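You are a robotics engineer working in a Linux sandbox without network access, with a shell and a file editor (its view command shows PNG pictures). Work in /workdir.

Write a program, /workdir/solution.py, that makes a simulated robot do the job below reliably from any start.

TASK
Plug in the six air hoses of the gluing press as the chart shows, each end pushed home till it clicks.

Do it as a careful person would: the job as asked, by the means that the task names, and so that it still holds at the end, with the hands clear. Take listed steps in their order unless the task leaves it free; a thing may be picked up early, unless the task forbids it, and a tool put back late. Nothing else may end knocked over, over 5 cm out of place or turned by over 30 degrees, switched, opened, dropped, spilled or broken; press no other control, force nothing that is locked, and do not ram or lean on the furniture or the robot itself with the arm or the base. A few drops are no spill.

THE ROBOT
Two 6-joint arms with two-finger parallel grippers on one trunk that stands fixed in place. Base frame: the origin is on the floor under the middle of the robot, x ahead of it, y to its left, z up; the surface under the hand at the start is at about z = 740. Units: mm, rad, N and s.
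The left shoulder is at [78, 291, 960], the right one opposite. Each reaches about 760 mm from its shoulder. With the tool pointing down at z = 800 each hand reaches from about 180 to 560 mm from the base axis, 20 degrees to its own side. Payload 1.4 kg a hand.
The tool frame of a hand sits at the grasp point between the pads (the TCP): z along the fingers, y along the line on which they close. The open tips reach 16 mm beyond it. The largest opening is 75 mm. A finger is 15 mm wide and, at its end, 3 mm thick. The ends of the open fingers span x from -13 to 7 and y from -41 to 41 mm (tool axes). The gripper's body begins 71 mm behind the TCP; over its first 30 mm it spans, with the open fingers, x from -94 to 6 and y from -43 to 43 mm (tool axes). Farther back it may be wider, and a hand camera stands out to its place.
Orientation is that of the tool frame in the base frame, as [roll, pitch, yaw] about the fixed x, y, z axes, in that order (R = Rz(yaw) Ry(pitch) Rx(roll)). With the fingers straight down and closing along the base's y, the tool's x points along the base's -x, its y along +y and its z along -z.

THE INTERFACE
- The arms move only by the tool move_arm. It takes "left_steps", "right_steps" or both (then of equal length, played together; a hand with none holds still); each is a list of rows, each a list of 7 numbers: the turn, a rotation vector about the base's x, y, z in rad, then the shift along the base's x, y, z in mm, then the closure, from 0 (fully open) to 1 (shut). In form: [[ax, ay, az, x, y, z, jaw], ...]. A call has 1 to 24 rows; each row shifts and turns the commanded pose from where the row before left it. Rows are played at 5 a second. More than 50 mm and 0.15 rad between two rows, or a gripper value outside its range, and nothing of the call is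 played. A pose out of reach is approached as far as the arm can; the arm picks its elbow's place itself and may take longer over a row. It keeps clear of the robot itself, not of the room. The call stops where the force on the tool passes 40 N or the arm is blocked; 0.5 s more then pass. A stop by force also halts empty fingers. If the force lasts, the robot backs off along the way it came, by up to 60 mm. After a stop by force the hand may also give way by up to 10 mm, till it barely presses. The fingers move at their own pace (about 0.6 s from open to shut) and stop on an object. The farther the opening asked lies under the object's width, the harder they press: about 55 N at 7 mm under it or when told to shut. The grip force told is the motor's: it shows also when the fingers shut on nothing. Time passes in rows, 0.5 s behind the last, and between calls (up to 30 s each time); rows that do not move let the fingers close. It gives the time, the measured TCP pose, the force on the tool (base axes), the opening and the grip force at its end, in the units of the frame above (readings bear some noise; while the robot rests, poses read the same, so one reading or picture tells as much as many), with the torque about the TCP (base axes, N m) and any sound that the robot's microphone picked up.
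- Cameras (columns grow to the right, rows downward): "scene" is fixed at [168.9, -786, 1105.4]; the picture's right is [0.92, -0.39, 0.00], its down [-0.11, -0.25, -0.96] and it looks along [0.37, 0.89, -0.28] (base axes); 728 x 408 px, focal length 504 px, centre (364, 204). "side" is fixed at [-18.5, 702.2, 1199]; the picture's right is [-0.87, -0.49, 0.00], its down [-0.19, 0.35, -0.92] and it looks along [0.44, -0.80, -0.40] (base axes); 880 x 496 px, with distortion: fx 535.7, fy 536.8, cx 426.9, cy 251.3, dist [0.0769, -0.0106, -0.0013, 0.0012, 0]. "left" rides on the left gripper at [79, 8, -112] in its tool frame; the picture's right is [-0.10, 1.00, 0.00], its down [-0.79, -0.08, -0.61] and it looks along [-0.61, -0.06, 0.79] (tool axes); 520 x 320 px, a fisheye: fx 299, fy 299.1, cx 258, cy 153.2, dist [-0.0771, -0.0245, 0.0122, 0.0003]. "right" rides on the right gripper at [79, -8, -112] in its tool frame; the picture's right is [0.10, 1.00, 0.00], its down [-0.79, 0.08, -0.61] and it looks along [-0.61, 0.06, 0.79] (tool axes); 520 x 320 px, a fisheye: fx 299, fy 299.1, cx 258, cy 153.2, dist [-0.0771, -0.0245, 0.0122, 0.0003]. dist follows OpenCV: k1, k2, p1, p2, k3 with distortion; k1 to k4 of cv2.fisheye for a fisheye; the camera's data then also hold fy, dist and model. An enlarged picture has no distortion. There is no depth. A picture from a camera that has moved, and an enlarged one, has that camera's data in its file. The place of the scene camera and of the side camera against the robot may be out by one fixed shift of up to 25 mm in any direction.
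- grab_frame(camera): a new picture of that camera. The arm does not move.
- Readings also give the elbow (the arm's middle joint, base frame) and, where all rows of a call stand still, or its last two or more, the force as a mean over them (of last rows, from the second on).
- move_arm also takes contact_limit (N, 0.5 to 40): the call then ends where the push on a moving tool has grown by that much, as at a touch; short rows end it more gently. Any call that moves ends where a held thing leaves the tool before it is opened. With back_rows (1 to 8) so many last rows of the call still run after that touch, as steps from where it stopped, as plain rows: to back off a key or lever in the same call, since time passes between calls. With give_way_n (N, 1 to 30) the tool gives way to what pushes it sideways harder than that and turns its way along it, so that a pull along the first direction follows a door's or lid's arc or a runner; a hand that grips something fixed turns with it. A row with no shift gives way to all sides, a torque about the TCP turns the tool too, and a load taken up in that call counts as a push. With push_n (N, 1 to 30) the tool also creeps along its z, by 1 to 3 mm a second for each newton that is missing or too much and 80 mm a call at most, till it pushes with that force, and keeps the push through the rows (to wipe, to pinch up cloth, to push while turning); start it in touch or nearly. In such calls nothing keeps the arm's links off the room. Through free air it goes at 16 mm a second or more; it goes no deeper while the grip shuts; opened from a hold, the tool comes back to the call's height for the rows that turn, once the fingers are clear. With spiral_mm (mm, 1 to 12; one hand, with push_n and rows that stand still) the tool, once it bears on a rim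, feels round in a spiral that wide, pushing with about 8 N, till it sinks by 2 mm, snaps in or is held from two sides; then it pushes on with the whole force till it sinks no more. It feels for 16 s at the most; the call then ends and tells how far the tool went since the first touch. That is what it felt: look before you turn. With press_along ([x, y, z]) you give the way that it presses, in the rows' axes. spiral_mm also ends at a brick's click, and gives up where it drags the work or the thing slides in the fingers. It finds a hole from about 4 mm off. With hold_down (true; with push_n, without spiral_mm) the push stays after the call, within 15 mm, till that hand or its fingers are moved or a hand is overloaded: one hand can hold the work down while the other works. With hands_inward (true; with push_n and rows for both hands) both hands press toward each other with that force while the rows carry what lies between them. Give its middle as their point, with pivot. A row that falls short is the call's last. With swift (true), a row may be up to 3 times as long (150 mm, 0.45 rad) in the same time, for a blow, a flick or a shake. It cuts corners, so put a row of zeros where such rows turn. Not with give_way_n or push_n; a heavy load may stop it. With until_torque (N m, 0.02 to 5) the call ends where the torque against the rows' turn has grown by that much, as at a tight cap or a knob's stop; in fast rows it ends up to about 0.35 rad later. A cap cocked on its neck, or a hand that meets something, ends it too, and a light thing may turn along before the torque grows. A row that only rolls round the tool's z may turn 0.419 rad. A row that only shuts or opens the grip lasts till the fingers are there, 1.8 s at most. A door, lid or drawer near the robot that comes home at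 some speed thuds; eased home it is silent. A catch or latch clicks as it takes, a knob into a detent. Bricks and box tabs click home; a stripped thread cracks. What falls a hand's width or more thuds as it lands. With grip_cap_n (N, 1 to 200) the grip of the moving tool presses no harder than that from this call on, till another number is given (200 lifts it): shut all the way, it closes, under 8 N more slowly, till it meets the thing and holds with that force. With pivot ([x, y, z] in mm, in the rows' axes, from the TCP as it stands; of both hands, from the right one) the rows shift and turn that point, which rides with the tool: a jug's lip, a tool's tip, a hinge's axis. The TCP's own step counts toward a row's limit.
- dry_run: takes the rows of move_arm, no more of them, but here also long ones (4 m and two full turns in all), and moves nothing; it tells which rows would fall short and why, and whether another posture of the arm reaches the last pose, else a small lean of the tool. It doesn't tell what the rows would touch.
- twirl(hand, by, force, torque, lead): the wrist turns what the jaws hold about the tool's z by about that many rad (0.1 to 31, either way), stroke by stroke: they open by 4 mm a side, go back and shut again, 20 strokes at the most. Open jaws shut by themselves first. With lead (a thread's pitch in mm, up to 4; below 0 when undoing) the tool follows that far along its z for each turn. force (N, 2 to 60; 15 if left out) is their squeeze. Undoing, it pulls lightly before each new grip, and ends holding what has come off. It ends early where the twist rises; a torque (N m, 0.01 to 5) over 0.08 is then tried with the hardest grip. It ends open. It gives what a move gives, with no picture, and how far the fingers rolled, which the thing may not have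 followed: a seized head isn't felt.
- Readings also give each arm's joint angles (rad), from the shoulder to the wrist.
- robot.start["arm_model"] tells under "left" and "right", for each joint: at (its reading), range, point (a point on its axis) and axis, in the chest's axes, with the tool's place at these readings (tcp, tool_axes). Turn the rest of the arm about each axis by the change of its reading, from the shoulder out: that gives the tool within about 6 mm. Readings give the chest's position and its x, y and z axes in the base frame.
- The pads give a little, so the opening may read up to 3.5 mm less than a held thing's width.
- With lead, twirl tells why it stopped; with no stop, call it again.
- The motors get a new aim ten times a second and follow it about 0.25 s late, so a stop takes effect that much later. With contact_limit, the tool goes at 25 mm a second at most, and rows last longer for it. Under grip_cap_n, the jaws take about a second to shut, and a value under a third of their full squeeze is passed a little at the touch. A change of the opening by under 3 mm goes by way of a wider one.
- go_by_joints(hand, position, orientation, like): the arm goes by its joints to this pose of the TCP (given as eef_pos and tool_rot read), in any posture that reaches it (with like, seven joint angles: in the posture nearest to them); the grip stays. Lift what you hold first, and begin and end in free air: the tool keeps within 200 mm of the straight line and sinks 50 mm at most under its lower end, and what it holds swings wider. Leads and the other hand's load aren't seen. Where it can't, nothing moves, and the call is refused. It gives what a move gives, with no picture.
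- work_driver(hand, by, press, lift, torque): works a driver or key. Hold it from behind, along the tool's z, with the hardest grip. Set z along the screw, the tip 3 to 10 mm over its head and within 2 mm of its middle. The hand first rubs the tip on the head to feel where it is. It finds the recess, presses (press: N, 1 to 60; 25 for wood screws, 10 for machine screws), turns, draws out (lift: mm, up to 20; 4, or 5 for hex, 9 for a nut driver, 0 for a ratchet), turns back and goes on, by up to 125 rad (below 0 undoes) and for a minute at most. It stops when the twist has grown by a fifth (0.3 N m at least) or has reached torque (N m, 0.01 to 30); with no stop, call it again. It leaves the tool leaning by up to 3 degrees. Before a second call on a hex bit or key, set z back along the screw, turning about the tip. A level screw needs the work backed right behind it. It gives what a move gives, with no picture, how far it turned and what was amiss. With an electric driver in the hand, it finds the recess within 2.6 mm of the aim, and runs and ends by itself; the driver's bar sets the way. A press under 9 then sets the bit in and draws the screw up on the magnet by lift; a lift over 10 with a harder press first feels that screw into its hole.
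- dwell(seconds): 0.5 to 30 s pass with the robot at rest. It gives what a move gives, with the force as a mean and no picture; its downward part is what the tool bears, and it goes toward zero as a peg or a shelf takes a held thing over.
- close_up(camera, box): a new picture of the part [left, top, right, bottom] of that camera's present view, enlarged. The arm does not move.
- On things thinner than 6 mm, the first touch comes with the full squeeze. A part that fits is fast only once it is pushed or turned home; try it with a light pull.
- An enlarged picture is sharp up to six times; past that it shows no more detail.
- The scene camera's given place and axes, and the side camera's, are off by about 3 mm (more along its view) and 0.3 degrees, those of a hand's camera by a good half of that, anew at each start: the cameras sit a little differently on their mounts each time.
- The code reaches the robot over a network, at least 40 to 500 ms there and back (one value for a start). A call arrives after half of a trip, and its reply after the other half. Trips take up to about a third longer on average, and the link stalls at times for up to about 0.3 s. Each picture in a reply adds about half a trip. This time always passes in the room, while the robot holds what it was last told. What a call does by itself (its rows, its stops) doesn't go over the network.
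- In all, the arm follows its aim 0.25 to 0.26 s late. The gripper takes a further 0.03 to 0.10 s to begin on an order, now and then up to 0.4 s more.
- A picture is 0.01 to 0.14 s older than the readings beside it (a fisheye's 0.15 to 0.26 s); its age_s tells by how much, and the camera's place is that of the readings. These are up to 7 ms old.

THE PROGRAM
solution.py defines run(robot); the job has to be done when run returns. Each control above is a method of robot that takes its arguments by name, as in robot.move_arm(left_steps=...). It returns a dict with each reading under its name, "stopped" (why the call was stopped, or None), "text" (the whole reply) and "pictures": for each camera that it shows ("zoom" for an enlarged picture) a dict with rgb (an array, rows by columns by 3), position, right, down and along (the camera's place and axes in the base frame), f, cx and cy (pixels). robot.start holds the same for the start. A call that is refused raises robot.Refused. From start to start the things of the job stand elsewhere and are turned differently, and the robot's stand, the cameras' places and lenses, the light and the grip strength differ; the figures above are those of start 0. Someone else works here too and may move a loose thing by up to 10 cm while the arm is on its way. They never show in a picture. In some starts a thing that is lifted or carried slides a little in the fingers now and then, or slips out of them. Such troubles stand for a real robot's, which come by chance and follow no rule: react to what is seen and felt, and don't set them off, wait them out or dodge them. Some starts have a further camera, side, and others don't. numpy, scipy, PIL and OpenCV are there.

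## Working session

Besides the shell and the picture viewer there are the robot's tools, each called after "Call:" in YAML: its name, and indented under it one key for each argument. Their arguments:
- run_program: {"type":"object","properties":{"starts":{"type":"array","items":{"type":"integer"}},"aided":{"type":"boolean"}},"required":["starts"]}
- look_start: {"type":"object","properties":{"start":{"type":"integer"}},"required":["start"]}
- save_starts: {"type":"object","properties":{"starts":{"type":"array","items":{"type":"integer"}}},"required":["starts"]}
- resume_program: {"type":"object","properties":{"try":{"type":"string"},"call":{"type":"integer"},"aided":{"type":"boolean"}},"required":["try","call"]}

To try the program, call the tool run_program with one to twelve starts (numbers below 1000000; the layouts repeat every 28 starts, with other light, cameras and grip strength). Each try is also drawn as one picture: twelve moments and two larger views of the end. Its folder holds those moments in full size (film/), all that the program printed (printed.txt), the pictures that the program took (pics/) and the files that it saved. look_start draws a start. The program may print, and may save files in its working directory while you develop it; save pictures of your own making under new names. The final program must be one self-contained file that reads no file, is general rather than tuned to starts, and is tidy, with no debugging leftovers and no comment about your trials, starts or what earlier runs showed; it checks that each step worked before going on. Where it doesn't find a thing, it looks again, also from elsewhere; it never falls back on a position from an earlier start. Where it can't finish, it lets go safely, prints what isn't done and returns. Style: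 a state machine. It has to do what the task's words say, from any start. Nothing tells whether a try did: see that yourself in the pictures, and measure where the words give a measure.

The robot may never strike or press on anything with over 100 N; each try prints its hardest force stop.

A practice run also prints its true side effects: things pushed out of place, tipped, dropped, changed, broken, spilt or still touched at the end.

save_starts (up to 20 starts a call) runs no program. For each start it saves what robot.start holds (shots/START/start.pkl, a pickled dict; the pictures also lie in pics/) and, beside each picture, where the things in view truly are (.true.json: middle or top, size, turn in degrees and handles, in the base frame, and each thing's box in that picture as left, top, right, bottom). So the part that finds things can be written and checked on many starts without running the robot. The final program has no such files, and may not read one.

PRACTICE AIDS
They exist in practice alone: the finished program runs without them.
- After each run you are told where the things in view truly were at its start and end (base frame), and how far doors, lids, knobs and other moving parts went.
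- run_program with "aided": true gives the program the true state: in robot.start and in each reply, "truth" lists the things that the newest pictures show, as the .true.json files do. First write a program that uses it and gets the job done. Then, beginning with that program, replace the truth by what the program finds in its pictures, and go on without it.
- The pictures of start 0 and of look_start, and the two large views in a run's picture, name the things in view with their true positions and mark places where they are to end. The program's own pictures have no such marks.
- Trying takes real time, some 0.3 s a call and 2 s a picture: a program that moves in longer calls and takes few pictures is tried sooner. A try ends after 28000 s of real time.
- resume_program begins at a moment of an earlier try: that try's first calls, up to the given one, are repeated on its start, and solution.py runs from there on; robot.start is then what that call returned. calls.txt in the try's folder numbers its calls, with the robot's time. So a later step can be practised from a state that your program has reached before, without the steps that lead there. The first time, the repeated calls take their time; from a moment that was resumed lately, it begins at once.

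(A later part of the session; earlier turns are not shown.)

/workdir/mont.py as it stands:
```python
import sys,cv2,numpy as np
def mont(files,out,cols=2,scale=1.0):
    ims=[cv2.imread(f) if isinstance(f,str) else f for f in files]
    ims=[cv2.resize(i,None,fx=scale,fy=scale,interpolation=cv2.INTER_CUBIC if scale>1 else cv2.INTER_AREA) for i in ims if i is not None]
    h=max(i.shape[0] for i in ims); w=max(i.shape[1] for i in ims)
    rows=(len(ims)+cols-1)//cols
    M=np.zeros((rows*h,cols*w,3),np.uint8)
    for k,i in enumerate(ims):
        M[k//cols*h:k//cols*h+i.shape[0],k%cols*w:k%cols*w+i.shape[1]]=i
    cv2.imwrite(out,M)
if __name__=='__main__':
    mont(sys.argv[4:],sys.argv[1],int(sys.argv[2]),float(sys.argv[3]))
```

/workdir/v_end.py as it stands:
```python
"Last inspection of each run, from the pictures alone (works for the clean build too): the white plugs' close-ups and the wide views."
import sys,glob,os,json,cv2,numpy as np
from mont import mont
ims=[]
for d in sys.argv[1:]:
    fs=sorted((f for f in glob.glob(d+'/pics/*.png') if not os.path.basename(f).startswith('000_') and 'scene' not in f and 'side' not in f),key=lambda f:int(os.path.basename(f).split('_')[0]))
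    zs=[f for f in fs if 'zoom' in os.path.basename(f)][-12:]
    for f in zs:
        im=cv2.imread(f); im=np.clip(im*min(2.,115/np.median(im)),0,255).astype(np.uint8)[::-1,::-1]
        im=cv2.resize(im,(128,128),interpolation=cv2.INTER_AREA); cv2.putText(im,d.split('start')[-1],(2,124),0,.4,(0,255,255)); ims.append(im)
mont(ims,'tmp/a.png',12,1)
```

Call:
run_program:
  starts: [303,304,305,306,313,315,317,320,321,323,324,327]

```text
start 303: the program ran to its end; ended at 1011 s after 600 calls; force stops 0; side effects: none; picture: runs/035_start303/film.png
truly, at the start (base frame, mm): yellow air hose middle [274.0, 159.0, 744.0]; yellow hose plug middle [390.0, 226.0, 747.0], turned -71.0 degrees; yellow hose plug middle [401.0, 172.0, 747.0], turned -70.0 degrees; blue air hose middle [339.0, 146.0, 747.0]; blue hose plug middle [470.0, 170.0, 747.0], turned -97.0 degrees; blue hose plug middle [459.0, 116.0, 747.0], turned -98.0 degrees; green air hose middle [345.0, 111.0, 743.0]; green hose plug middle [464.0, 59.0, 747.0], turned -124.0 degrees; green hose plug middle [434.0, 14.0, 747.0], turned -123.0 degrees; black air hose middle [300.0, -65.0, 743.0]; black hose plug middle [427.0, -37.0, 747.0], turned -90.0 degrees; black hose plug middle [428.0, -91.0, 747.0], turned -90.0 degrees; red air hose middle [277.0, -244.0, 745.0]; red hose plug middle [385.0, -169.0, 747.0], turned -65.0 degrees; red hose plug middle [402.0, -219.0, 747.0], turned -65.0 degrees; white air hose middle [337.0, -274.0, 743.0]
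truly, at the end (base frame, mm): yellow air hose middle [413.0, -190.0, 759.0]; yellow hose plug middle [526.0, -67.0, 772.0], turned -90.0 degrees; yellow hose plug middle [526.0, -305.0, 772.0], turned -90.0 degrees; blue air hose middle [403.0, 117.0, 755.0]; blue hose plug middle [526.0, 162.0, 772.0], turned -90.0 degrees; blue hose plug middle [526.0, 85.0, 772.0], turned -90.0 degrees; green air hose middle [445.0, 145.0, 759.0]; green hose plug middle [526.0, 9.0, 772.0], turned -90.0 degrees; green hose plug middle [526.0, 285.0, 772.0], turned -90.0 degrees; black air hose middle [401.0, -143.0, 753.0]; black hose plug middle [526.0, -105.0, 772.0], turned -90.0 degrees; black hose plug middle [526.0, -182.0, 772.0], turned -90.0 degrees; red air hose middle [458.0, 125.0, 774.0]; red hose plug middle [526.0, 47.0, 772.0], turned -89.0 degrees; red hose plug middle [526.0, 245.0, 772.0], turned 90.0 degrees; white air hose middle [413.0, -148.0, 758.0]

start 304: the program ran to its end; ended at 902 s after 546 calls; force stops 0; side effects: none; picture: runs/035_start304/film.png
truly, at the start (base frame, mm): yellow air hose middle [325.0, 318.0, 743.0]; yellow hose plug middle [454.0, 297.0, 747.0], turned -111.0 degrees; yellow hose plug middle [434.0, 247.0, 747.0], turned -111.0 degrees; blue air hose middle [353.0, 214.0, 743.0]; blue hose plug middle [482.0, 189.0, 747.0], turned -113.0 degrees; blue hose plug middle [461.0, 140.0, 747.0], turned -113.0 degrees; green air hose middle [354.0, 113.0, 743.0]; green hose plug middle [478.0, 72.0, 747.0], turned -120.0 degrees; green hose plug middle [450.0, 26.0, 747.0], turned -120.0 degrees; black air hose middle [330.0, -23.0, 743.0]; black hose plug middle [459.0, -42.0, 747.0], turned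 -110.0 degrees; black hose plug middle [440.0, -93.0, 747.0], turned -110.0 degrees; red air hose middle [306.0, -235.0, 743.0]; red hose plug middle [415.0, -165.0, 747.0], turned -69.0 degrees; red hose plug middle [434.0, -215.0, 747.0], turned -69.0 degrees; white air hose middle [340.0, -354.0, 743.0]
truly, at the end (base frame, mm): yellow air hose middle [413.0, -189.0, 760.0]; yellow hose plug middle [526.0, -305.0, 772.0], turned 89.0 degrees; yellow hose plug middle [526.0, -67.0, 772.0], turned 90.0 degrees; blue air hose middle [401.0, 123.0, 754.0]; blue hose plug middle [526.0, 162.0, 772.0], turned -90.0 degrees; blue hose plug middle [526.0, 85.0, 772.0], turned -90.0 degrees; green air hose middle [446.0, 148.0, 760.0]; green hose plug middle [526.0, 9.0, 772.0], turned -91.0 degrees; green hose plug middle [526.0, 285.0, 772.0], turned -90.0 degrees; black air hose middle [401.0, -151.0, 753.0]; black hose plug middle [526.0, -105.0, 772.0], turned -90.0 degrees; black hose plug middle [526.0, -182.0, 772.0], turned -90.0 degrees; red air hose middle [408.0, 149.0, 761.0]; red hose plug middle [526.0, 47.0, 772.0], turned 90.0 degrees; red hose plug middle [526.0, 245.0, 772.0], turned 90.0 degrees; white air hose middle [413.0, -147.0, 757.0]

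start 305: the program ran to its end; ended at 885 s after 557 calls; force stops 0; side effects: none; picture: runs/035_start305/film.png
truly, at the start (base frame, mm): yellow air hose middle [368.0, 344.0, 743.0]; yellow hose plug middle [497.0, 321.0, 747.0], turned -112.0 degrees; yellow hose plug middle [477.0, 271.0, 747.0], turned -112.0 degrees; blue air hose middle [297.0, 141.0, 743.0]; blue hose plug middle [423.0, 172.0, 747.0], turned -88.0 degrees; blue hose plug middle [425.0, 118.0, 747.0], turned -88.0 degrees; green air hose middle [329.0, 51.0, 743.0]; green hose plug middle [456.0, 78.0, 747.0], turned -90.0 degrees; green hose plug middle [456.0, 24.0, 747.0], turned -90.0 degrees; black air hose middle [337.0, -105.0, 743.0]; black hose plug middle [462.0, -67.0, 747.0], turned -85.0 degrees; black hose plug middle [467.0, -121.0, 747.0], turned -85.0 degrees; red air hose middle [321.0, -255.0, 743.0]; red hose plug middle [432.0, -186.0, 747.0], turned -70.0 degrees; red hose plug middle [450.0, -236.0, 747.0], turned -70.0 degrees; white air hose middle [374.0, -364.0, 743.0]
truly, at the end (base frame, mm): yellow air hose middle [415.0, -188.0, 757.0]; yellow hose plug middle [526.0, -67.0, 772.0], turned -90.0 degrees; yellow hose plug middle [526.0, -305.0, 772.0], turned -90.0 degrees; blue air hose middle [401.0, 130.0, 753.0]; blue hose plug middle [526.0, 162.0, 772.0], turned -90.0 degrees; blue hose plug middle [526.0, 85.0, 772.0], turned -91.0 degrees; green air hose middle [443.0, 147.0, 761.0]; green hose plug middle [526.0, 9.0, 772.0], turned -91.0 degrees; green hose plug middle [526.0, 285.0, 772.0], turned -90.0 degrees; black air hose middle [401.0, -148.0, 753.0]; black hose plug middle [526.0, -105.0, 772.0], turned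 -90.0 degrees; black hose plug middle [526.0, -182.0, 772.0], turned -90.0 degrees; red air hose middle [408.0, 150.0, 761.0]; red hose plug middle [526.0, 47.0, 772.0], turned 90.0 degrees; red hose plug middle [526.0, 245.0, 772.0], turned 90.0 degrees; white air hose middle [413.0, -148.0, 757.0]

start 306: the program ran to its end; ended at 943 s after 556 calls; force stops 0; side effects: none; picture: runs/035_start306/film.png
truly, at the start (base frame, mm): yellow air hose middle [347.0, 301.0, 743.0]; yellow hose plug middle [475.0, 331.0, 747.0], turned -89.0 degrees; yellow hose plug middle [476.0, 277.0, 747.0], turned -89.0 degrees; blue air hose middle [332.0, 153.0, 743.0]; blue hose plug middle [434.0, 235.0, 747.0], turned -63.0 degrees; blue hose plug middle [458.0, 186.0, 747.0], turned -63.0 degrees; green air hose middle [354.0, -33.0, 744.0]; green hose plug middle [458.0, 45.0, 747.0], turned -65.0 degrees; green hose plug middle [481.0, -3.0, 747.0], turned -65.0 degrees; black air hose middle [310.0, -81.0, 743.0]; black hose plug middle [439.0, -66.0, 747.0], turned -94.0 degrees; black hose plug middle [434.0, -120.0, 747.0], turned -95.0 degrees; red air hose middle [263.0, -161.0, 743.0]; red hose plug middle [393.0, -160.0, 747.0], turned -101.0 degrees; red hose plug middle [382.0, -213.0, 747.0], turned -101.0 degrees; white air hose middle [354.0, -310.0, 743.0]
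truly, at the end (base frame, mm): yellow air hose middle [416.0, -195.0, 757.0]; yellow hose plug middle [526.0, -67.0, 772.0], turned -90.0 degrees; yellow hose plug middle [526.0, -305.0, 772.0], turned -90.0 degrees; blue air hose middle [401.0, 123.0, 752.0]; blue hose plug middle [526.0, 162.0, 772.0], turned -90.0 degrees; blue hose plug middle [526.0, 85.0, 772.0], turned -90.0 degrees; green air hose middle [421.0, 149.0, 757.0]; green hose plug middle [526.0, 285.0, 772.0], turned -90.0 degrees; green hose plug middle [526.0, 9.0, 772.0], turned -90.0 degrees; black air hose middle [401.0, -142.0, 753.0]; black hose plug middle [526.0, -105.0, 772.0], turned -90.0 degrees; black hose plug middle [526.0, -182.0, 772.0], turned -90.0 degrees; red air hose middle [409.0, 144.0, 759.0]; red hose plug middle [526.0, 245.0, 772.0], turned -90.0 degrees; red hose plug middle [526.0, 47.0, 772.0], turned -90.0 degrees; white air hose middle [413.0, -148.0, 757.0]

start 313: the program ran to its end; ended at 1121 s after 584 calls; force stops 0; side effects: none; picture: runs/035_start313/film.png
truly, at the start (base frame, mm): yellow air hose middle [306.0, 308.0, 743.0]; yellow hose plug middle [437.0, 309.0, 747.0], turned -101.0 degrees; yellow hose plug middle [426.0, 256.0, 747.0], turned -101.0 degrees; blue air hose middle [269.0, 149.0, 743.0]; blue hose plug middle [400.0, 157.0, 747.0], turned -99.0 degrees; blue hose plug middle [392.0, 103.0, 747.0], turned -99.0 degrees; green air hose middle [358.0, 59.0, 743.0]; green hose plug middle [483.0, 104.0, 747.0], turned -87.0 degrees; green hose plug middle [486.0, 50.0, 747.0], turned -87.0 degrees; black air hose middle [329.0, -83.0, 743.0]; black hose plug middle [439.0, -14.0, 747.0], turned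 -70.0 degrees; black hose plug middle [458.0, -64.0, 747.0], turned -70.0 degrees; red air hose middle [348.0, -189.0, 744.0]; red hose plug middle [456.0, -125.0, 747.0], turned -71.0 degrees; red hose plug middle [481.0, -172.0, 747.0], turned -77.0 degrees; white air hose middle [321.0, -237.0, 744.0]
truly, at the end (base frame, mm): yellow air hose middle [413.0, -187.0, 762.0]; yellow hose plug middle [526.0, -305.0, 772.0], turned 90.0 degrees; yellow hose plug middle [526.0, -67.0, 772.0], turned 90.0 degrees; blue air hose middle [431.0, 149.0, 757.0]; blue hose plug middle [526.0, 85.0, 772.0], turned -90.0 degrees; blue hose plug middle [526.0, 162.0, 772.0], turned 90.0 degrees; green air hose middle [424.0, 138.0, 757.0]; green hose plug middle [526.0, 285.0, 772.0], turned -90.0 degrees; green hose plug middle [526.0, 9.0, 772.0], turned -90.0 degrees; black air hose middle [401.0, -139.0, 753.0]; black hose plug middle [526.0, -105.0, 772.0], turned -90.0 degrees; black hose plug middle [526.0, -182.0, 772.0], turned -90.0 degrees; red air hose middle [412.0, 161.0, 760.0]; red hose plug middle [526.0, 47.0, 772.0], turned 90.0 degrees; red hose plug middle [526.0, 245.0, 772.0], turned 90.0 degrees; white air hose middle [413.0, -147.0, 757.0]

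start 315: the program ran to its end; ended at 1239 s after 788 calls; force stops 0; side effects: none; picture: runs/035_start315/film.png
truly, at the start (base frame, mm): yellow air hose middle [320.0, 199.0, 745.0]; yellow hose plug middle [412.0, 290.0, 747.0], turned -57.0 degrees; yellow hose plug middle [444.0, 246.0, 747.0], turned -57.0 degrees; blue air hose middle [359.0, 237.0, 743.0]; blue hose plug middle [483.0, 193.0, 747.0], turned -121.0 degrees; blue hose plug middle [454.0, 147.0, 747.0], turned -121.0 degrees; green air hose middle [294.0, 32.0, 743.0]; green hose plug middle [424.0, 44.0, 747.0], turned -97.0 degrees; green hose plug middle [418.0, -9.0, 747.0], turned -97.0 degrees; black air hose middle [354.0, -58.0, 743.0]; black hose plug middle [480.0, -12.0, 747.0], turned -90.0 degrees; black hose plug middle [479.0, -66.0, 747.0], turned -90.0 degrees; red air hose middle [290.0, -168.0, 743.0]; red hose plug middle [418.0, -148.0, 747.0], turned -93.0 degrees; red hose plug middle [415.0, -202.0, 747.0], turned -93.0 degrees; white air hose middle [355.0, -262.0, 743.0]
truly, at the end (base frame, mm): yellow air hose middle [424.0, -180.0, 762.0]; yellow hose plug middle [526.0, -67.0, 772.0], turned -91.0 degrees; yellow hose plug middle [526.0, -305.0, 772.0], turned 90.0 degrees; blue air hose middle [401.0, 127.0, 752.0]; blue hose plug middle [526.0, 162.0, 772.0], turned -90.0 degrees; blue hose plug middle [526.0, 85.0, 772.0], turned -90.0 degrees; green air hose middle [420.0, 146.0, 757.0]; green hose plug middle [526.0, 285.0, 772.0], turned -90.0 degrees; green hose plug middle [526.0, 9.0, 772.0], turned -90.0 degrees; black air hose middle [402.0, -156.0, 753.0]; black hose plug middle [526.0, -105.0, 772.0], turned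 -90.0 degrees; black hose plug middle [526.0, -182.0, 772.0], turned -90.0 degrees; red air hose middle [408.0, 149.0, 760.0]; red hose plug middle [526.0, 245.0, 772.0], turned -90.0 degrees; red hose plug middle [526.0, 47.0, 772.0], turned -90.0 degrees; white air hose middle [413.0, -147.0, 757.0]

start 317: the program ran to its end; ended at 867 s after 555 calls; force stops 0; side effects: none; picture: runs/035_start317/film.png
truly, at the start (base frame, mm): yellow air hose middle [310.0, 268.0, 743.0]; yellow hose plug middle [424.0, 332.0, 747.0], turned -73.0 degrees; yellow hose plug middle [440.0, 280.0, 747.0], turned -73.0 degrees; blue air hose middle [322.0, 174.0, 743.0]; blue hose plug middle [453.0, 167.0, 747.0], turned -105.0 degrees; blue hose plug middle [439.0, 115.0, 747.0], turned -105.0 degrees; green air hose middle [321.0, 32.0, 744.0]; green hose plug middle [445.0, 57.0, 747.0], turned -88.0 degrees; green hose plug middle [451.0, 6.0, 747.0], turned -95.0 degrees; black air hose middle [339.0, -18.0, 743.0]; black hose plug middle [466.0, -59.0, 747.0], turned -117.0 degrees; black hose plug middle [434.0, -101.0, 747.0], turned -111.0 degrees; red air hose middle [332.0, -201.0, 743.0]; red hose plug middle [454.0, -183.0, 747.0], turned -82.0 degrees; red hose plug middle [462.0, -236.0, 747.0], turned -82.0 degrees; white air hose middle [259.0, -248.0, 743.0]
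truly, at the end (base frame, mm): yellow air hose middle [413.0, -189.0, 757.0]; yellow hose plug middle [526.0, -67.0, 772.0], turned -90.0 degrees; yellow hose plug middle [526.0, -305.0, 772.0], turned -90.0 degrees; blue air hose middle [401.0, 127.0, 753.0]; blue hose plug middle [526.0, 162.0, 772.0], turned -90.0 degrees; blue hose plug middle [526.0, 85.0, 772.0], turned -90.0 degrees; green air hose middle [421.0, 147.0, 756.0]; green hose plug middle [526.0, 285.0, 772.0], turned -90.0 degrees; green hose plug middle [526.0, 9.0, 772.0], turned -90.0 degrees; black air hose middle [401.0, -138.0, 753.0]; black hose plug middle [526.0, -105.0, 772.0], turned -90.0 degrees; black hose plug middle [526.0, -182.0, 772.0], turned -90.0 degrees; red air hose middle [418.0, 171.0, 763.0]; red hose plug middle [526.0, 245.0, 772.0], turned -90.0 degrees; red hose plug middle [526.0, 47.0, 772.0], turned -90.0 degrees; white air hose middle [429.0, -150.0, 765.0]
Something was heard to fall.
The green hose has slipped out of the fingers.
The red hose has slipped out of the fingers.

start 320: the program ran to its end; ended at 1027 s after 591 calls; force stops 0; side effects: none; picture: runs/035_start320/film.png
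truly, at the start (base frame, mm): yellow air hose middle [305.0, 351.0, 743.0]; yellow hose plug middle [433.0, 322.0, 747.0], turned -115.0 degrees; yellow hose plug middle [410.0, 273.0, 747.0], turned -115.0 degrees; blue air hose middle [259.0, 208.0, 743.0]; blue hose plug middle [381.0, 162.0, 747.0], turned -123.0 degrees; blue hose plug middle [352.0, 117.0, 747.0], turned -123.0 degrees; green air hose middle [365.0, 139.0, 745.0]; green hose plug middle [491.0, 152.0, 747.0], turned -93.0 degrees; green hose plug middle [488.0, 98.0, 747.0], turned -93.0 degrees; black air hose middle [337.0, 20.0, 743.0]; black hose plug middle [464.0, 51.0, 747.0], turned -88.0 degrees; black hose plug middle [466.0, -3.0, 747.0], turned -88.0 degrees; red air hose middle [351.0, -151.0, 743.0]; red hose plug middle [476.0, -188.0, 747.0], turned -118.0 degrees; red hose plug middle [451.0, -235.0, 747.0], turned -118.0 degrees; white air hose middle [308.0, -337.0, 743.0]
truly, at the end (base frame, mm): yellow air hose middle [413.0, -191.0, 760.0]; yellow hose plug middle [526.0, -305.0, 772.0], turned 90.0 degrees; yellow hose plug middle [526.0, -67.0, 772.0], turned 91.0 degrees; blue air hose middle [423.0, 164.0, 757.0]; blue hose plug middle [526.0, 162.0, 772.0], turned 90.0 degrees; blue hose plug middle [526.0, 85.0, 772.0], turned -90.0 degrees; green air hose middle [422.0, 142.0, 756.0]; green hose plug middle [526.0, 9.0, 772.0], turned 90.0 degrees; green hose plug middle [526.0, 285.0, 772.0], turned 90.0 degrees; black air hose middle [401.0, -143.0, 753.0]; black hose plug middle [526.0, -105.0, 772.0], turned -90.0 degrees; black hose plug middle [526.0, -182.0, 772.0], turned -90.0 degrees; red air hose middle [413.0, 164.0, 758.0]; red hose plug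 middle [526.0, 245.0, 772.0], turned -90.0 degrees; red hose plug middle [526.0, 47.0, 772.0], turned -90.0 degrees; white air hose middle [413.0, -147.0, 757.0]

start 321: the program ran to its end; ended at 933 s after 538 calls; force stops 0; side effects: none; picture: runs/035_start321/film.png
truly, at the start (base frame, mm): yellow air hose middle [333.0, 319.0, 743.0]; yellow hose plug middle [462.0, 296.0, 747.0], turned -112.0 degrees; yellow hose plug middle [442.0, 246.0, 747.0], turned -112.0 degrees; blue air hose middle [316.0, 203.0, 743.0]; blue hose plug middle [446.0, 195.0, 747.0], turned -106.0 degrees; blue hose plug middle [432.0, 143.0, 747.0], turned -106.0 degrees; green air hose middle [341.0, 75.0, 743.0]; green hose plug middle [472.0, 76.0, 747.0], turned -102.0 degrees; green hose plug middle [461.0, 23.0, 747.0], turned -102.0 degrees; black air hose middle [354.0, -30.0, 743.0]; black hose plug middle [481.0, -60.0, 747.0], turned -115.0 degrees; black hose plug middle [458.0, -109.0, 747.0], turned -115.0 degrees; red air hose middle [306.0, -211.0, 743.0]; red hose plug middle [430.0, -170.0, 747.0], turned -84.0 degrees; red hose plug middle [436.0, -224.0, 747.0], turned -84.0 degrees; white air hose middle [334.0, -366.0, 743.0]
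truly, at the end (base frame, mm): yellow air hose middle [413.0, -187.0, 761.0]; yellow hose plug middle [526.0, -305.0, 772.0], turned 90.0 degrees; yellow hose plug middle [526.0, -67.0, 772.0], turned 90.0 degrees; blue air hose middle [401.0, 127.0, 753.0]; blue hose plug middle [526.0, 162.0, 772.0], turned -90.0 degrees; blue hose plug middle [526.0, 85.0, 772.0], turned -90.0 degrees; green air hose middle [446.0, 149.0, 759.0]; green hose plug middle [526.0, 9.0, 772.0], turned -92.0 degrees; green hose plug middle [526.0, 285.0, 772.0], turned -90.0 degrees; black air hose middle [401.0, -140.0, 753.0]; black hose plug middle [526.0, -105.0, 772.0], turned -90.0 degrees; black hose plug middle [526.0, -182.0, 772.0], turned -90.0 degrees; red air hose middle [408.0, 151.0, 759.0]; red hose plug middle [526.0, 245.0, 772.0], turned -90.0 degrees; red hose plug middle [526.0, 47.0, 772.0], turned -90.0 degrees; white air hose middle [413.0, -146.0, 757.0]

start 323: the program ran to its end; ended at 850 s after 510 calls; force stops 0; side effects: none; picture: runs/035_start323/film.png
truly, at the start (base frame, mm): yellow air hose middle [282.0, 342.0, 743.0]; yellow hose plug middle [402.0, 290.0, 747.0], turned -125.0 degrees; yellow hose plug middle [371.0, 246.0, 747.0], turned -125.0 degrees; blue air hose middle [358.0, 177.0, 743.0]; blue hose plug middle [488.0, 192.0, 747.0], turned -95.0 degrees; blue hose plug middle [483.0, 138.0, 747.0], turned -95.0 degrees; green air hose middle [314.0, 32.0, 743.0]; green hose plug middle [429.0, 95.0, 747.0], turned -73.0 degrees; green hose plug middle [444.0, 43.0, 747.0], turned -73.0 degrees; black air hose middle [327.0, -67.0, 743.0]; black hose plug middle [444.0, -8.0, 747.0], turned -75.0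 degrees; black hose plug middle [458.0, -60.0, 747.0], turned -75.0 degrees; red air hose middle [333.0, -175.0, 743.0]; red hose plug middle [460.0, -146.0, 747.0], turned -89.0 degrees; red hose plug middle [461.0, -200.0, 747.0], turned -89.0 degrees; white air hose middle [321.0, -297.0, 743.0]
truly, at the end (base frame, mm): yellow air hose middle [413.0, -186.0, 762.0]; yellow hose plug middle [526.0, -305.0, 772.0], turned 90.0 degrees; yellow hose plug middle [526.0, -67.0, 772.0], turned 90.0 degrees; blue air hose middle [401.0, 128.0, 752.0]; blue hose plug middle [526.0, 162.0, 772.0], turned -90.0 degrees; blue hose plug middle [526.0, 85.0, 772.0], turned -91.0 degrees; green air hose middle [430.0, 145.0, 763.0]; green hose plug middle [526.0, 9.0, 772.0], turned -90.0 degrees; green hose plug middle [526.0, 285.0, 772.0], turned -90.0 degrees; black air hose middle [401.0, -145.0, 753.0]; black hose plug middle [526.0, -105.0, 772.0], turned -90.0 degrees; black hose plug middle [526.0, -182.0, 772.0], turned -90.0 degrees; red air hose middle [408.0, 150.0, 758.0]; red hose plug middle [526.0, 245.0, 772.0], turned -90.0 degrees; red hose plug middle [526.0, 47.0, 772.0], turned -90.0 degrees; white air hose middle [413.0, -147.0, 757.0]

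start 324: the program ran to its end; ended at 908 s after 558 calls; force stops 0; side effects: none; picture: runs/035_start324/film.png
truly, at the start (base frame, mm): yellow air hose middle [287.0, 261.0, 743.0]; yellow hose plug middle [402.0, 322.0, 747.0], turned -74.0 degrees; yellow hose plug middle [417.0, 270.0, 747.0], turned -74.0 degrees; blue air hose middle [361.0, 189.0, 743.0]; blue hose plug middle [487.0, 226.0, 747.0], turned -84.0 degrees; blue hose plug middle [490.0, 173.0, 747.0], turned -89.0 degrees; green air hose middle [354.0, 95.0, 746.0]; green hose plug middle [481.0, 99.0, 747.0], turned 100.0 degrees; green hose plug middle [471.0, 63.0, 748.0], turned 65.0 degrees; black air hose middle [365.0, 50.0, 743.0]; black hose plug middle [490.0, 11.0, 747.0], turned -121.0 degrees; black hose plug middle [463.0, -36.0, 747.0], turned -120.0 degrees; red air hose middle [333.0, -214.0, 743.0]; red hose plug middle [453.0, -162.0, 747.0], turned -79.0 degrees; red hose plug middle [464.0, -215.0, 747.0], turned -79.0 degrees; white air hose middle [364.0, -368.0, 743.0]
truly, at the end (base frame, mm): yellow air hose middle [418.0, -196.0, 765.0]; yellow hose plug middle [526.0, -67.0, 772.0], turned -86.0 degrees; yellow hose plug middle [526.0, -305.0, 772.0], turned -90.0 degrees; blue air hose middle [401.0, 126.0, 753.0]; blue hose plug middle [526.0, 162.0, 772.0], turned -90.0 degrees; blue hose plug middle [526.0, 85.0, 772.0], turned -90.0 degrees; green air hose middle [421.0, 146.0, 757.0]; green hose plug middle [526.0, 285.0, 772.0], turned -90.0 degrees; green hose plug middle [526.0, 9.0, 772.0], turned -90.0 degrees; black air hose middle [401.0, -147.0, 753.0]; black hose plug middle [526.0, -105.0, 772.0], turned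 -89.0 degrees; black hose plug middle [526.0, -182.0, 772.0], turned -90.0 degrees; red air hose middle [408.0, 148.0, 760.0]; red hose plug middle [526.0, 47.0, 772.0], turned 90.0 degrees; red hose plug middle [526.0, 245.0, 772.0], turned 90.0 degrees; white air hose middle [413.0, -147.0, 757.0]

start 327: the program ran to its end; ended at 983 s after 514 calls; force stops 0; side effects: none; picture: runs/035_start327/film.png
truly, at the start (base frame, mm): yellow air hose middle [342.0, 243.0, 743.0]; yellow hose plug middle [466.0, 285.0, 747.0], turned -83.0 degrees; yellow hose plug middle [472.0, 232.0, 747.0], turned -83.0 degrees; blue air hose middle [268.0, 175.0, 743.0]; blue hose plug middle [396.0, 201.0, 747.0], turned -91.0 degrees; blue hose plug middle [395.0, 147.0, 747.0], turned -91.0 degrees; green air hose middle [362.0, 69.0, 743.0]; green hose plug middle [490.0, 91.0, 747.0], turned -92.0 degrees; green hose plug middle [488.0, 37.0, 747.0], turned -92.0 degrees; black air hose middle [367.0, -83.0, 743.0]; black hose plug middle [495.0, -66.0, 747.0], turned -96.0 degrees; black hose plug middle [494.0, -119.0, 747.0], turned -94.0 degrees; red air hose middle [281.0, -93.0, 744.0]; red hose plug middle [411.0, -77.0, 747.0], turned -101.0 degrees; red hose plug middle [401.0, -154.0, 747.0], turned -103.0 degrees; white air hose middle [268.0, -258.0, 743.0]
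truly, at the end (base frame, mm): yellow air hose middle [415.0, -193.0, 759.0]; yellow hose plug middle [526.0, -67.0, 772.0], turned -89.0 degrees; yellow hose plug middle [526.0, -305.0, 772.0], turned -90.0 degrees; blue air hose middle [403.0, 101.0, 759.0]; blue hose plug middle [526.0, 162.0, 772.0], turned -90.0 degrees; blue hose plug middle [526.0, 85.0, 772.0], turned -90.0 degrees; green air hose middle [428.0, 140.0, 761.0]; green hose plug middle [526.0, 9.0, 772.0], turned 88.0 degrees; green hose plug middle [526.0, 285.0, 772.0], turned -90.0 degrees; black air hose middle [400.0, -142.0, 755.0]; black hose plug middle [526.0, -105.0, 772.0], turned -90.0 degrees; black hose plug middle [526.0, -182.0, 772.0], turned -90.0 degrees; red air hose middle [418.0, 155.0, 764.0]; red hose plug middle [526.0, 245.0, 772.0], turned -89.0 degrees; red hose plug middle [526.0, 47.0, 772.0], turned -90.0 degrees; white air hose middle [413.0, -147.0, 755.0]
```

```bash
cd /workdir; python3 v_end.py runs/035_*; cmp solution.py runs/035_start317/solution.py && echo SAME; wc -c runs/035_*/printed.txt; grep -nE 'open\(|pickle|truth|TODO|start [0-9]' solution.py
```

```text
SAME
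  0 runs/035_start303/printed.txt
  0 runs/035_start304/printed.txt
  0 runs/035_start305/printed.txt
  0 runs/035_start306/printed.txt
  0 runs/035_start313/printed.txt
  0 runs/035_start315/printed.txt
121 runs/035_start317/printed.txt
  0 runs/035_start320/printed.txt
  0 runs/035_start321/printed.txt
  0 runs/035_start323/printed.txt
  0 runs/035_start324/printed.txt
  0 runs/035_start327/printed.txt
121 total
```

View /workdir/tmp/a.png

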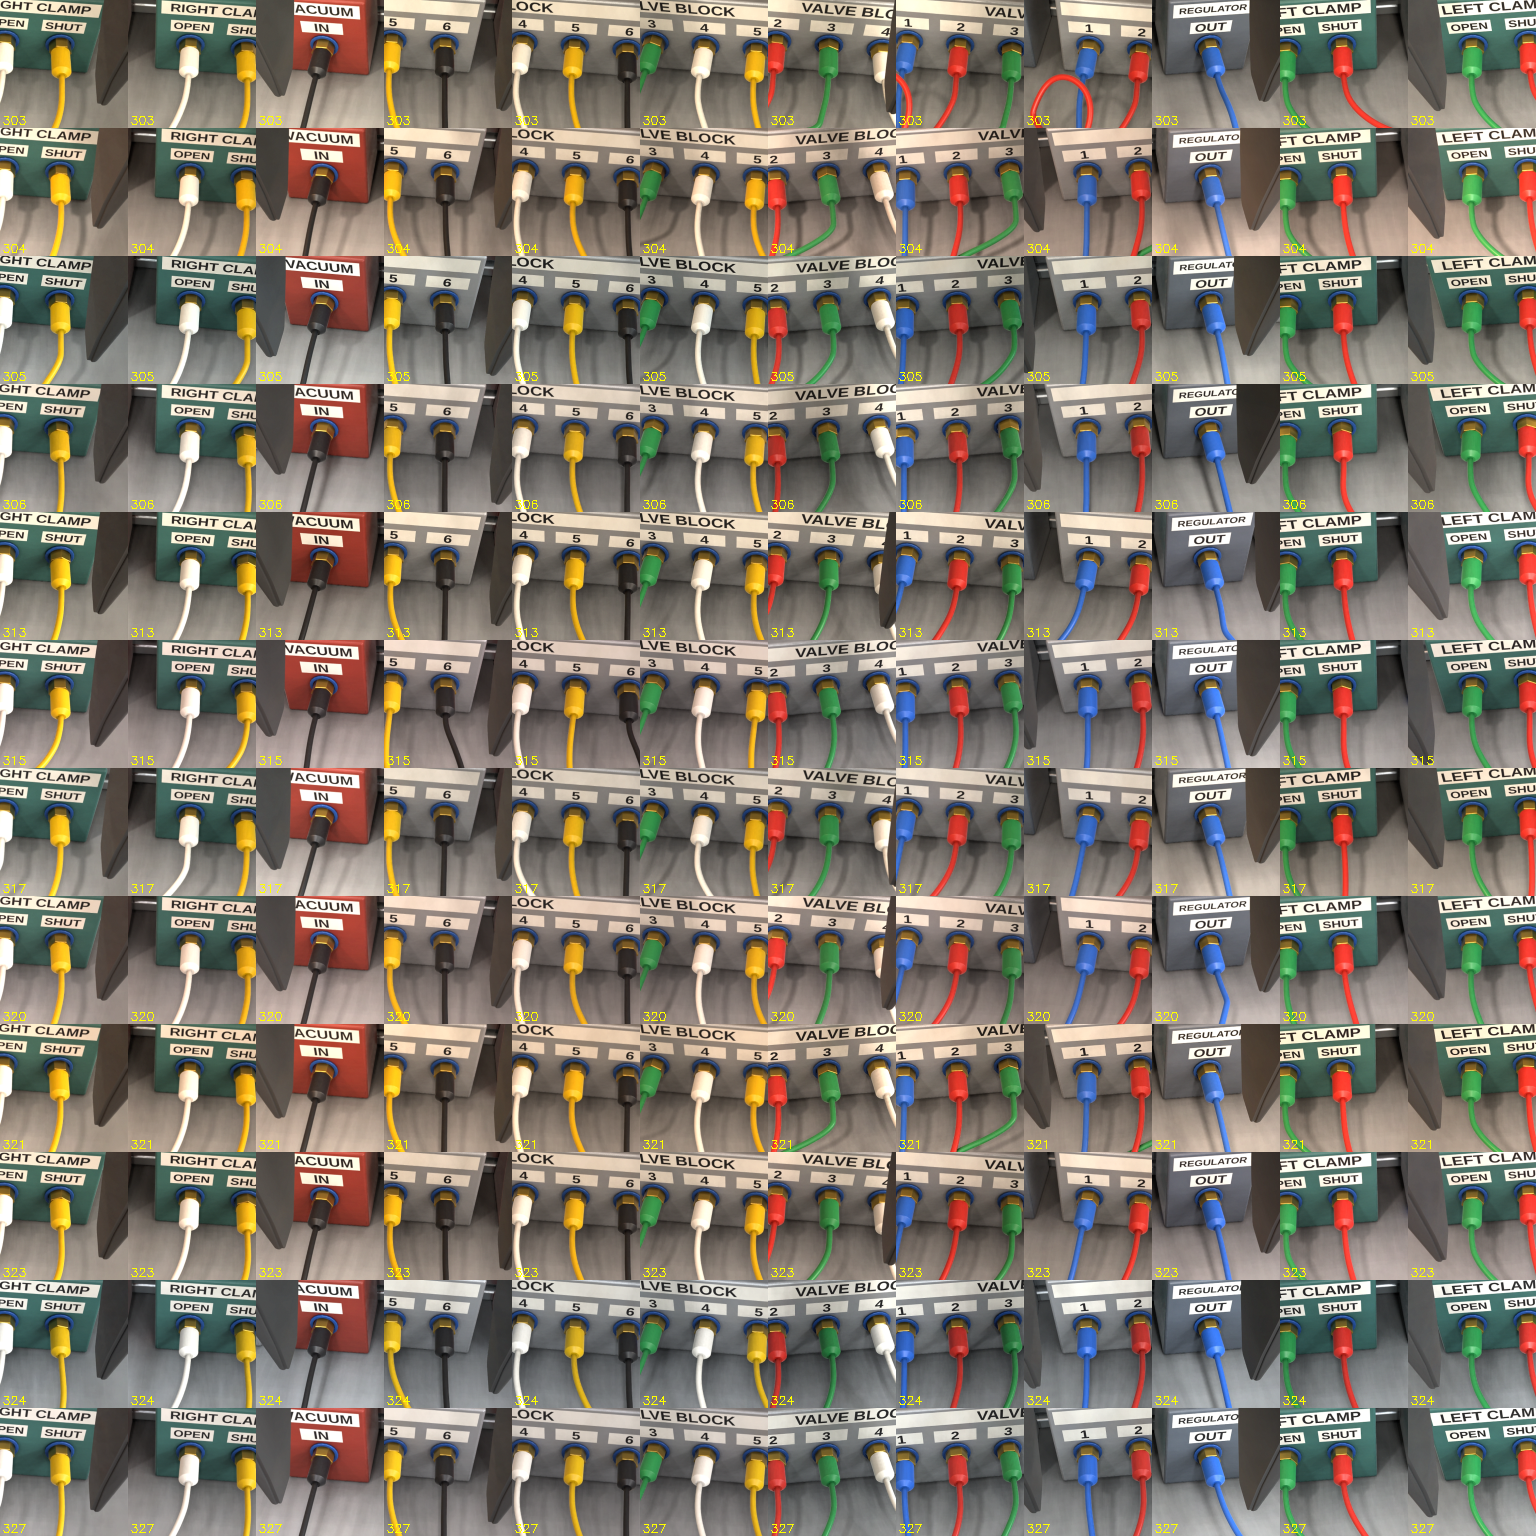

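View /workdir/runs/035_start317/film.png

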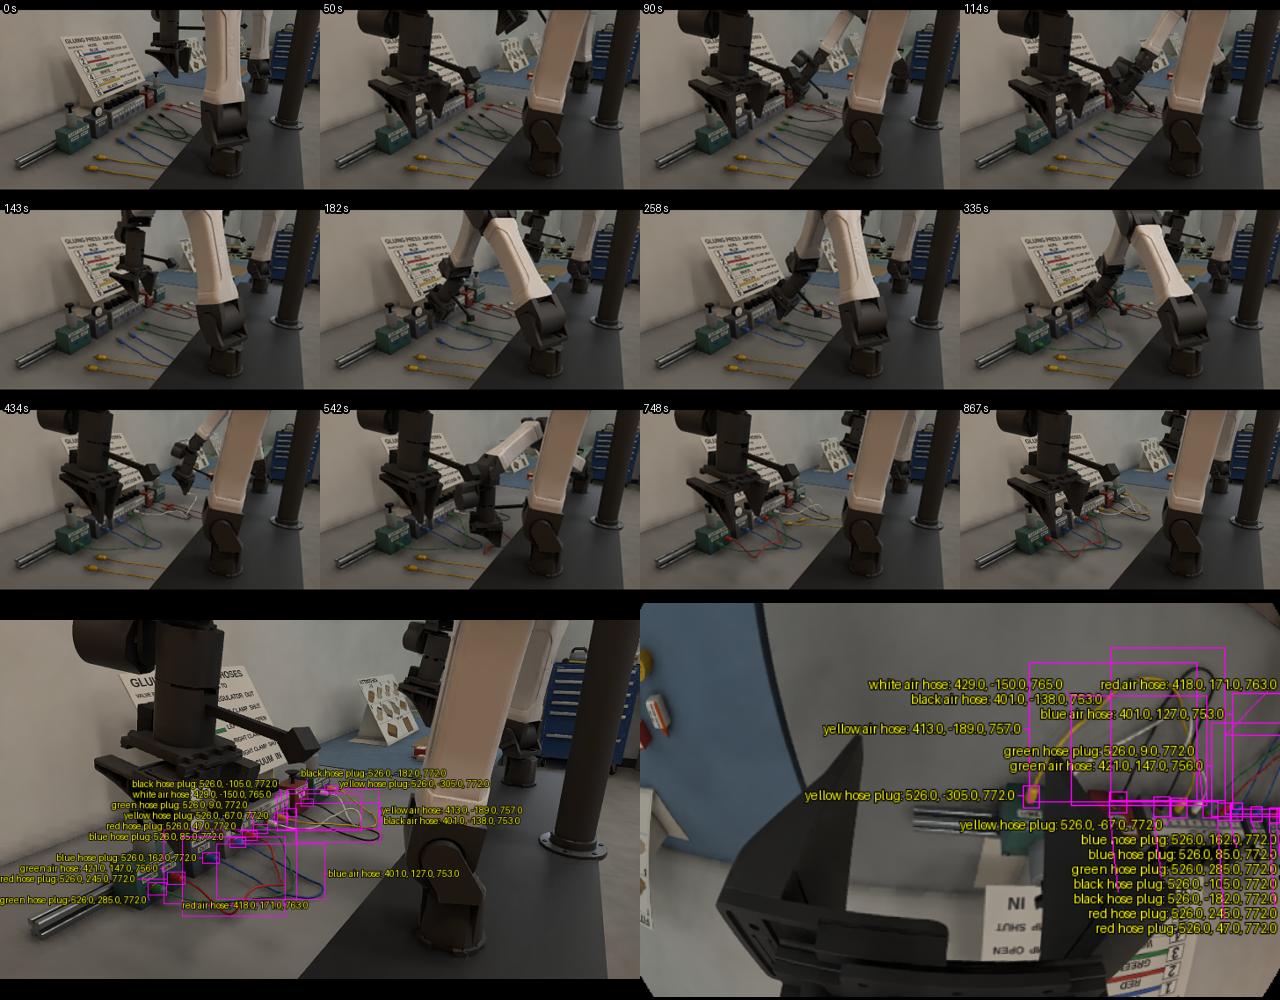

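```bash
cd /workdir && ls -la solution.py && python3 -m py_compile solution.py && echo compiles && grep -nE "open\(|pickle|imwrite|\.save\(|truth" solution.py | head
```

```text
-rw-r--r-- 1 agent agent 78240 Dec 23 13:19 solution.py
compiles
```

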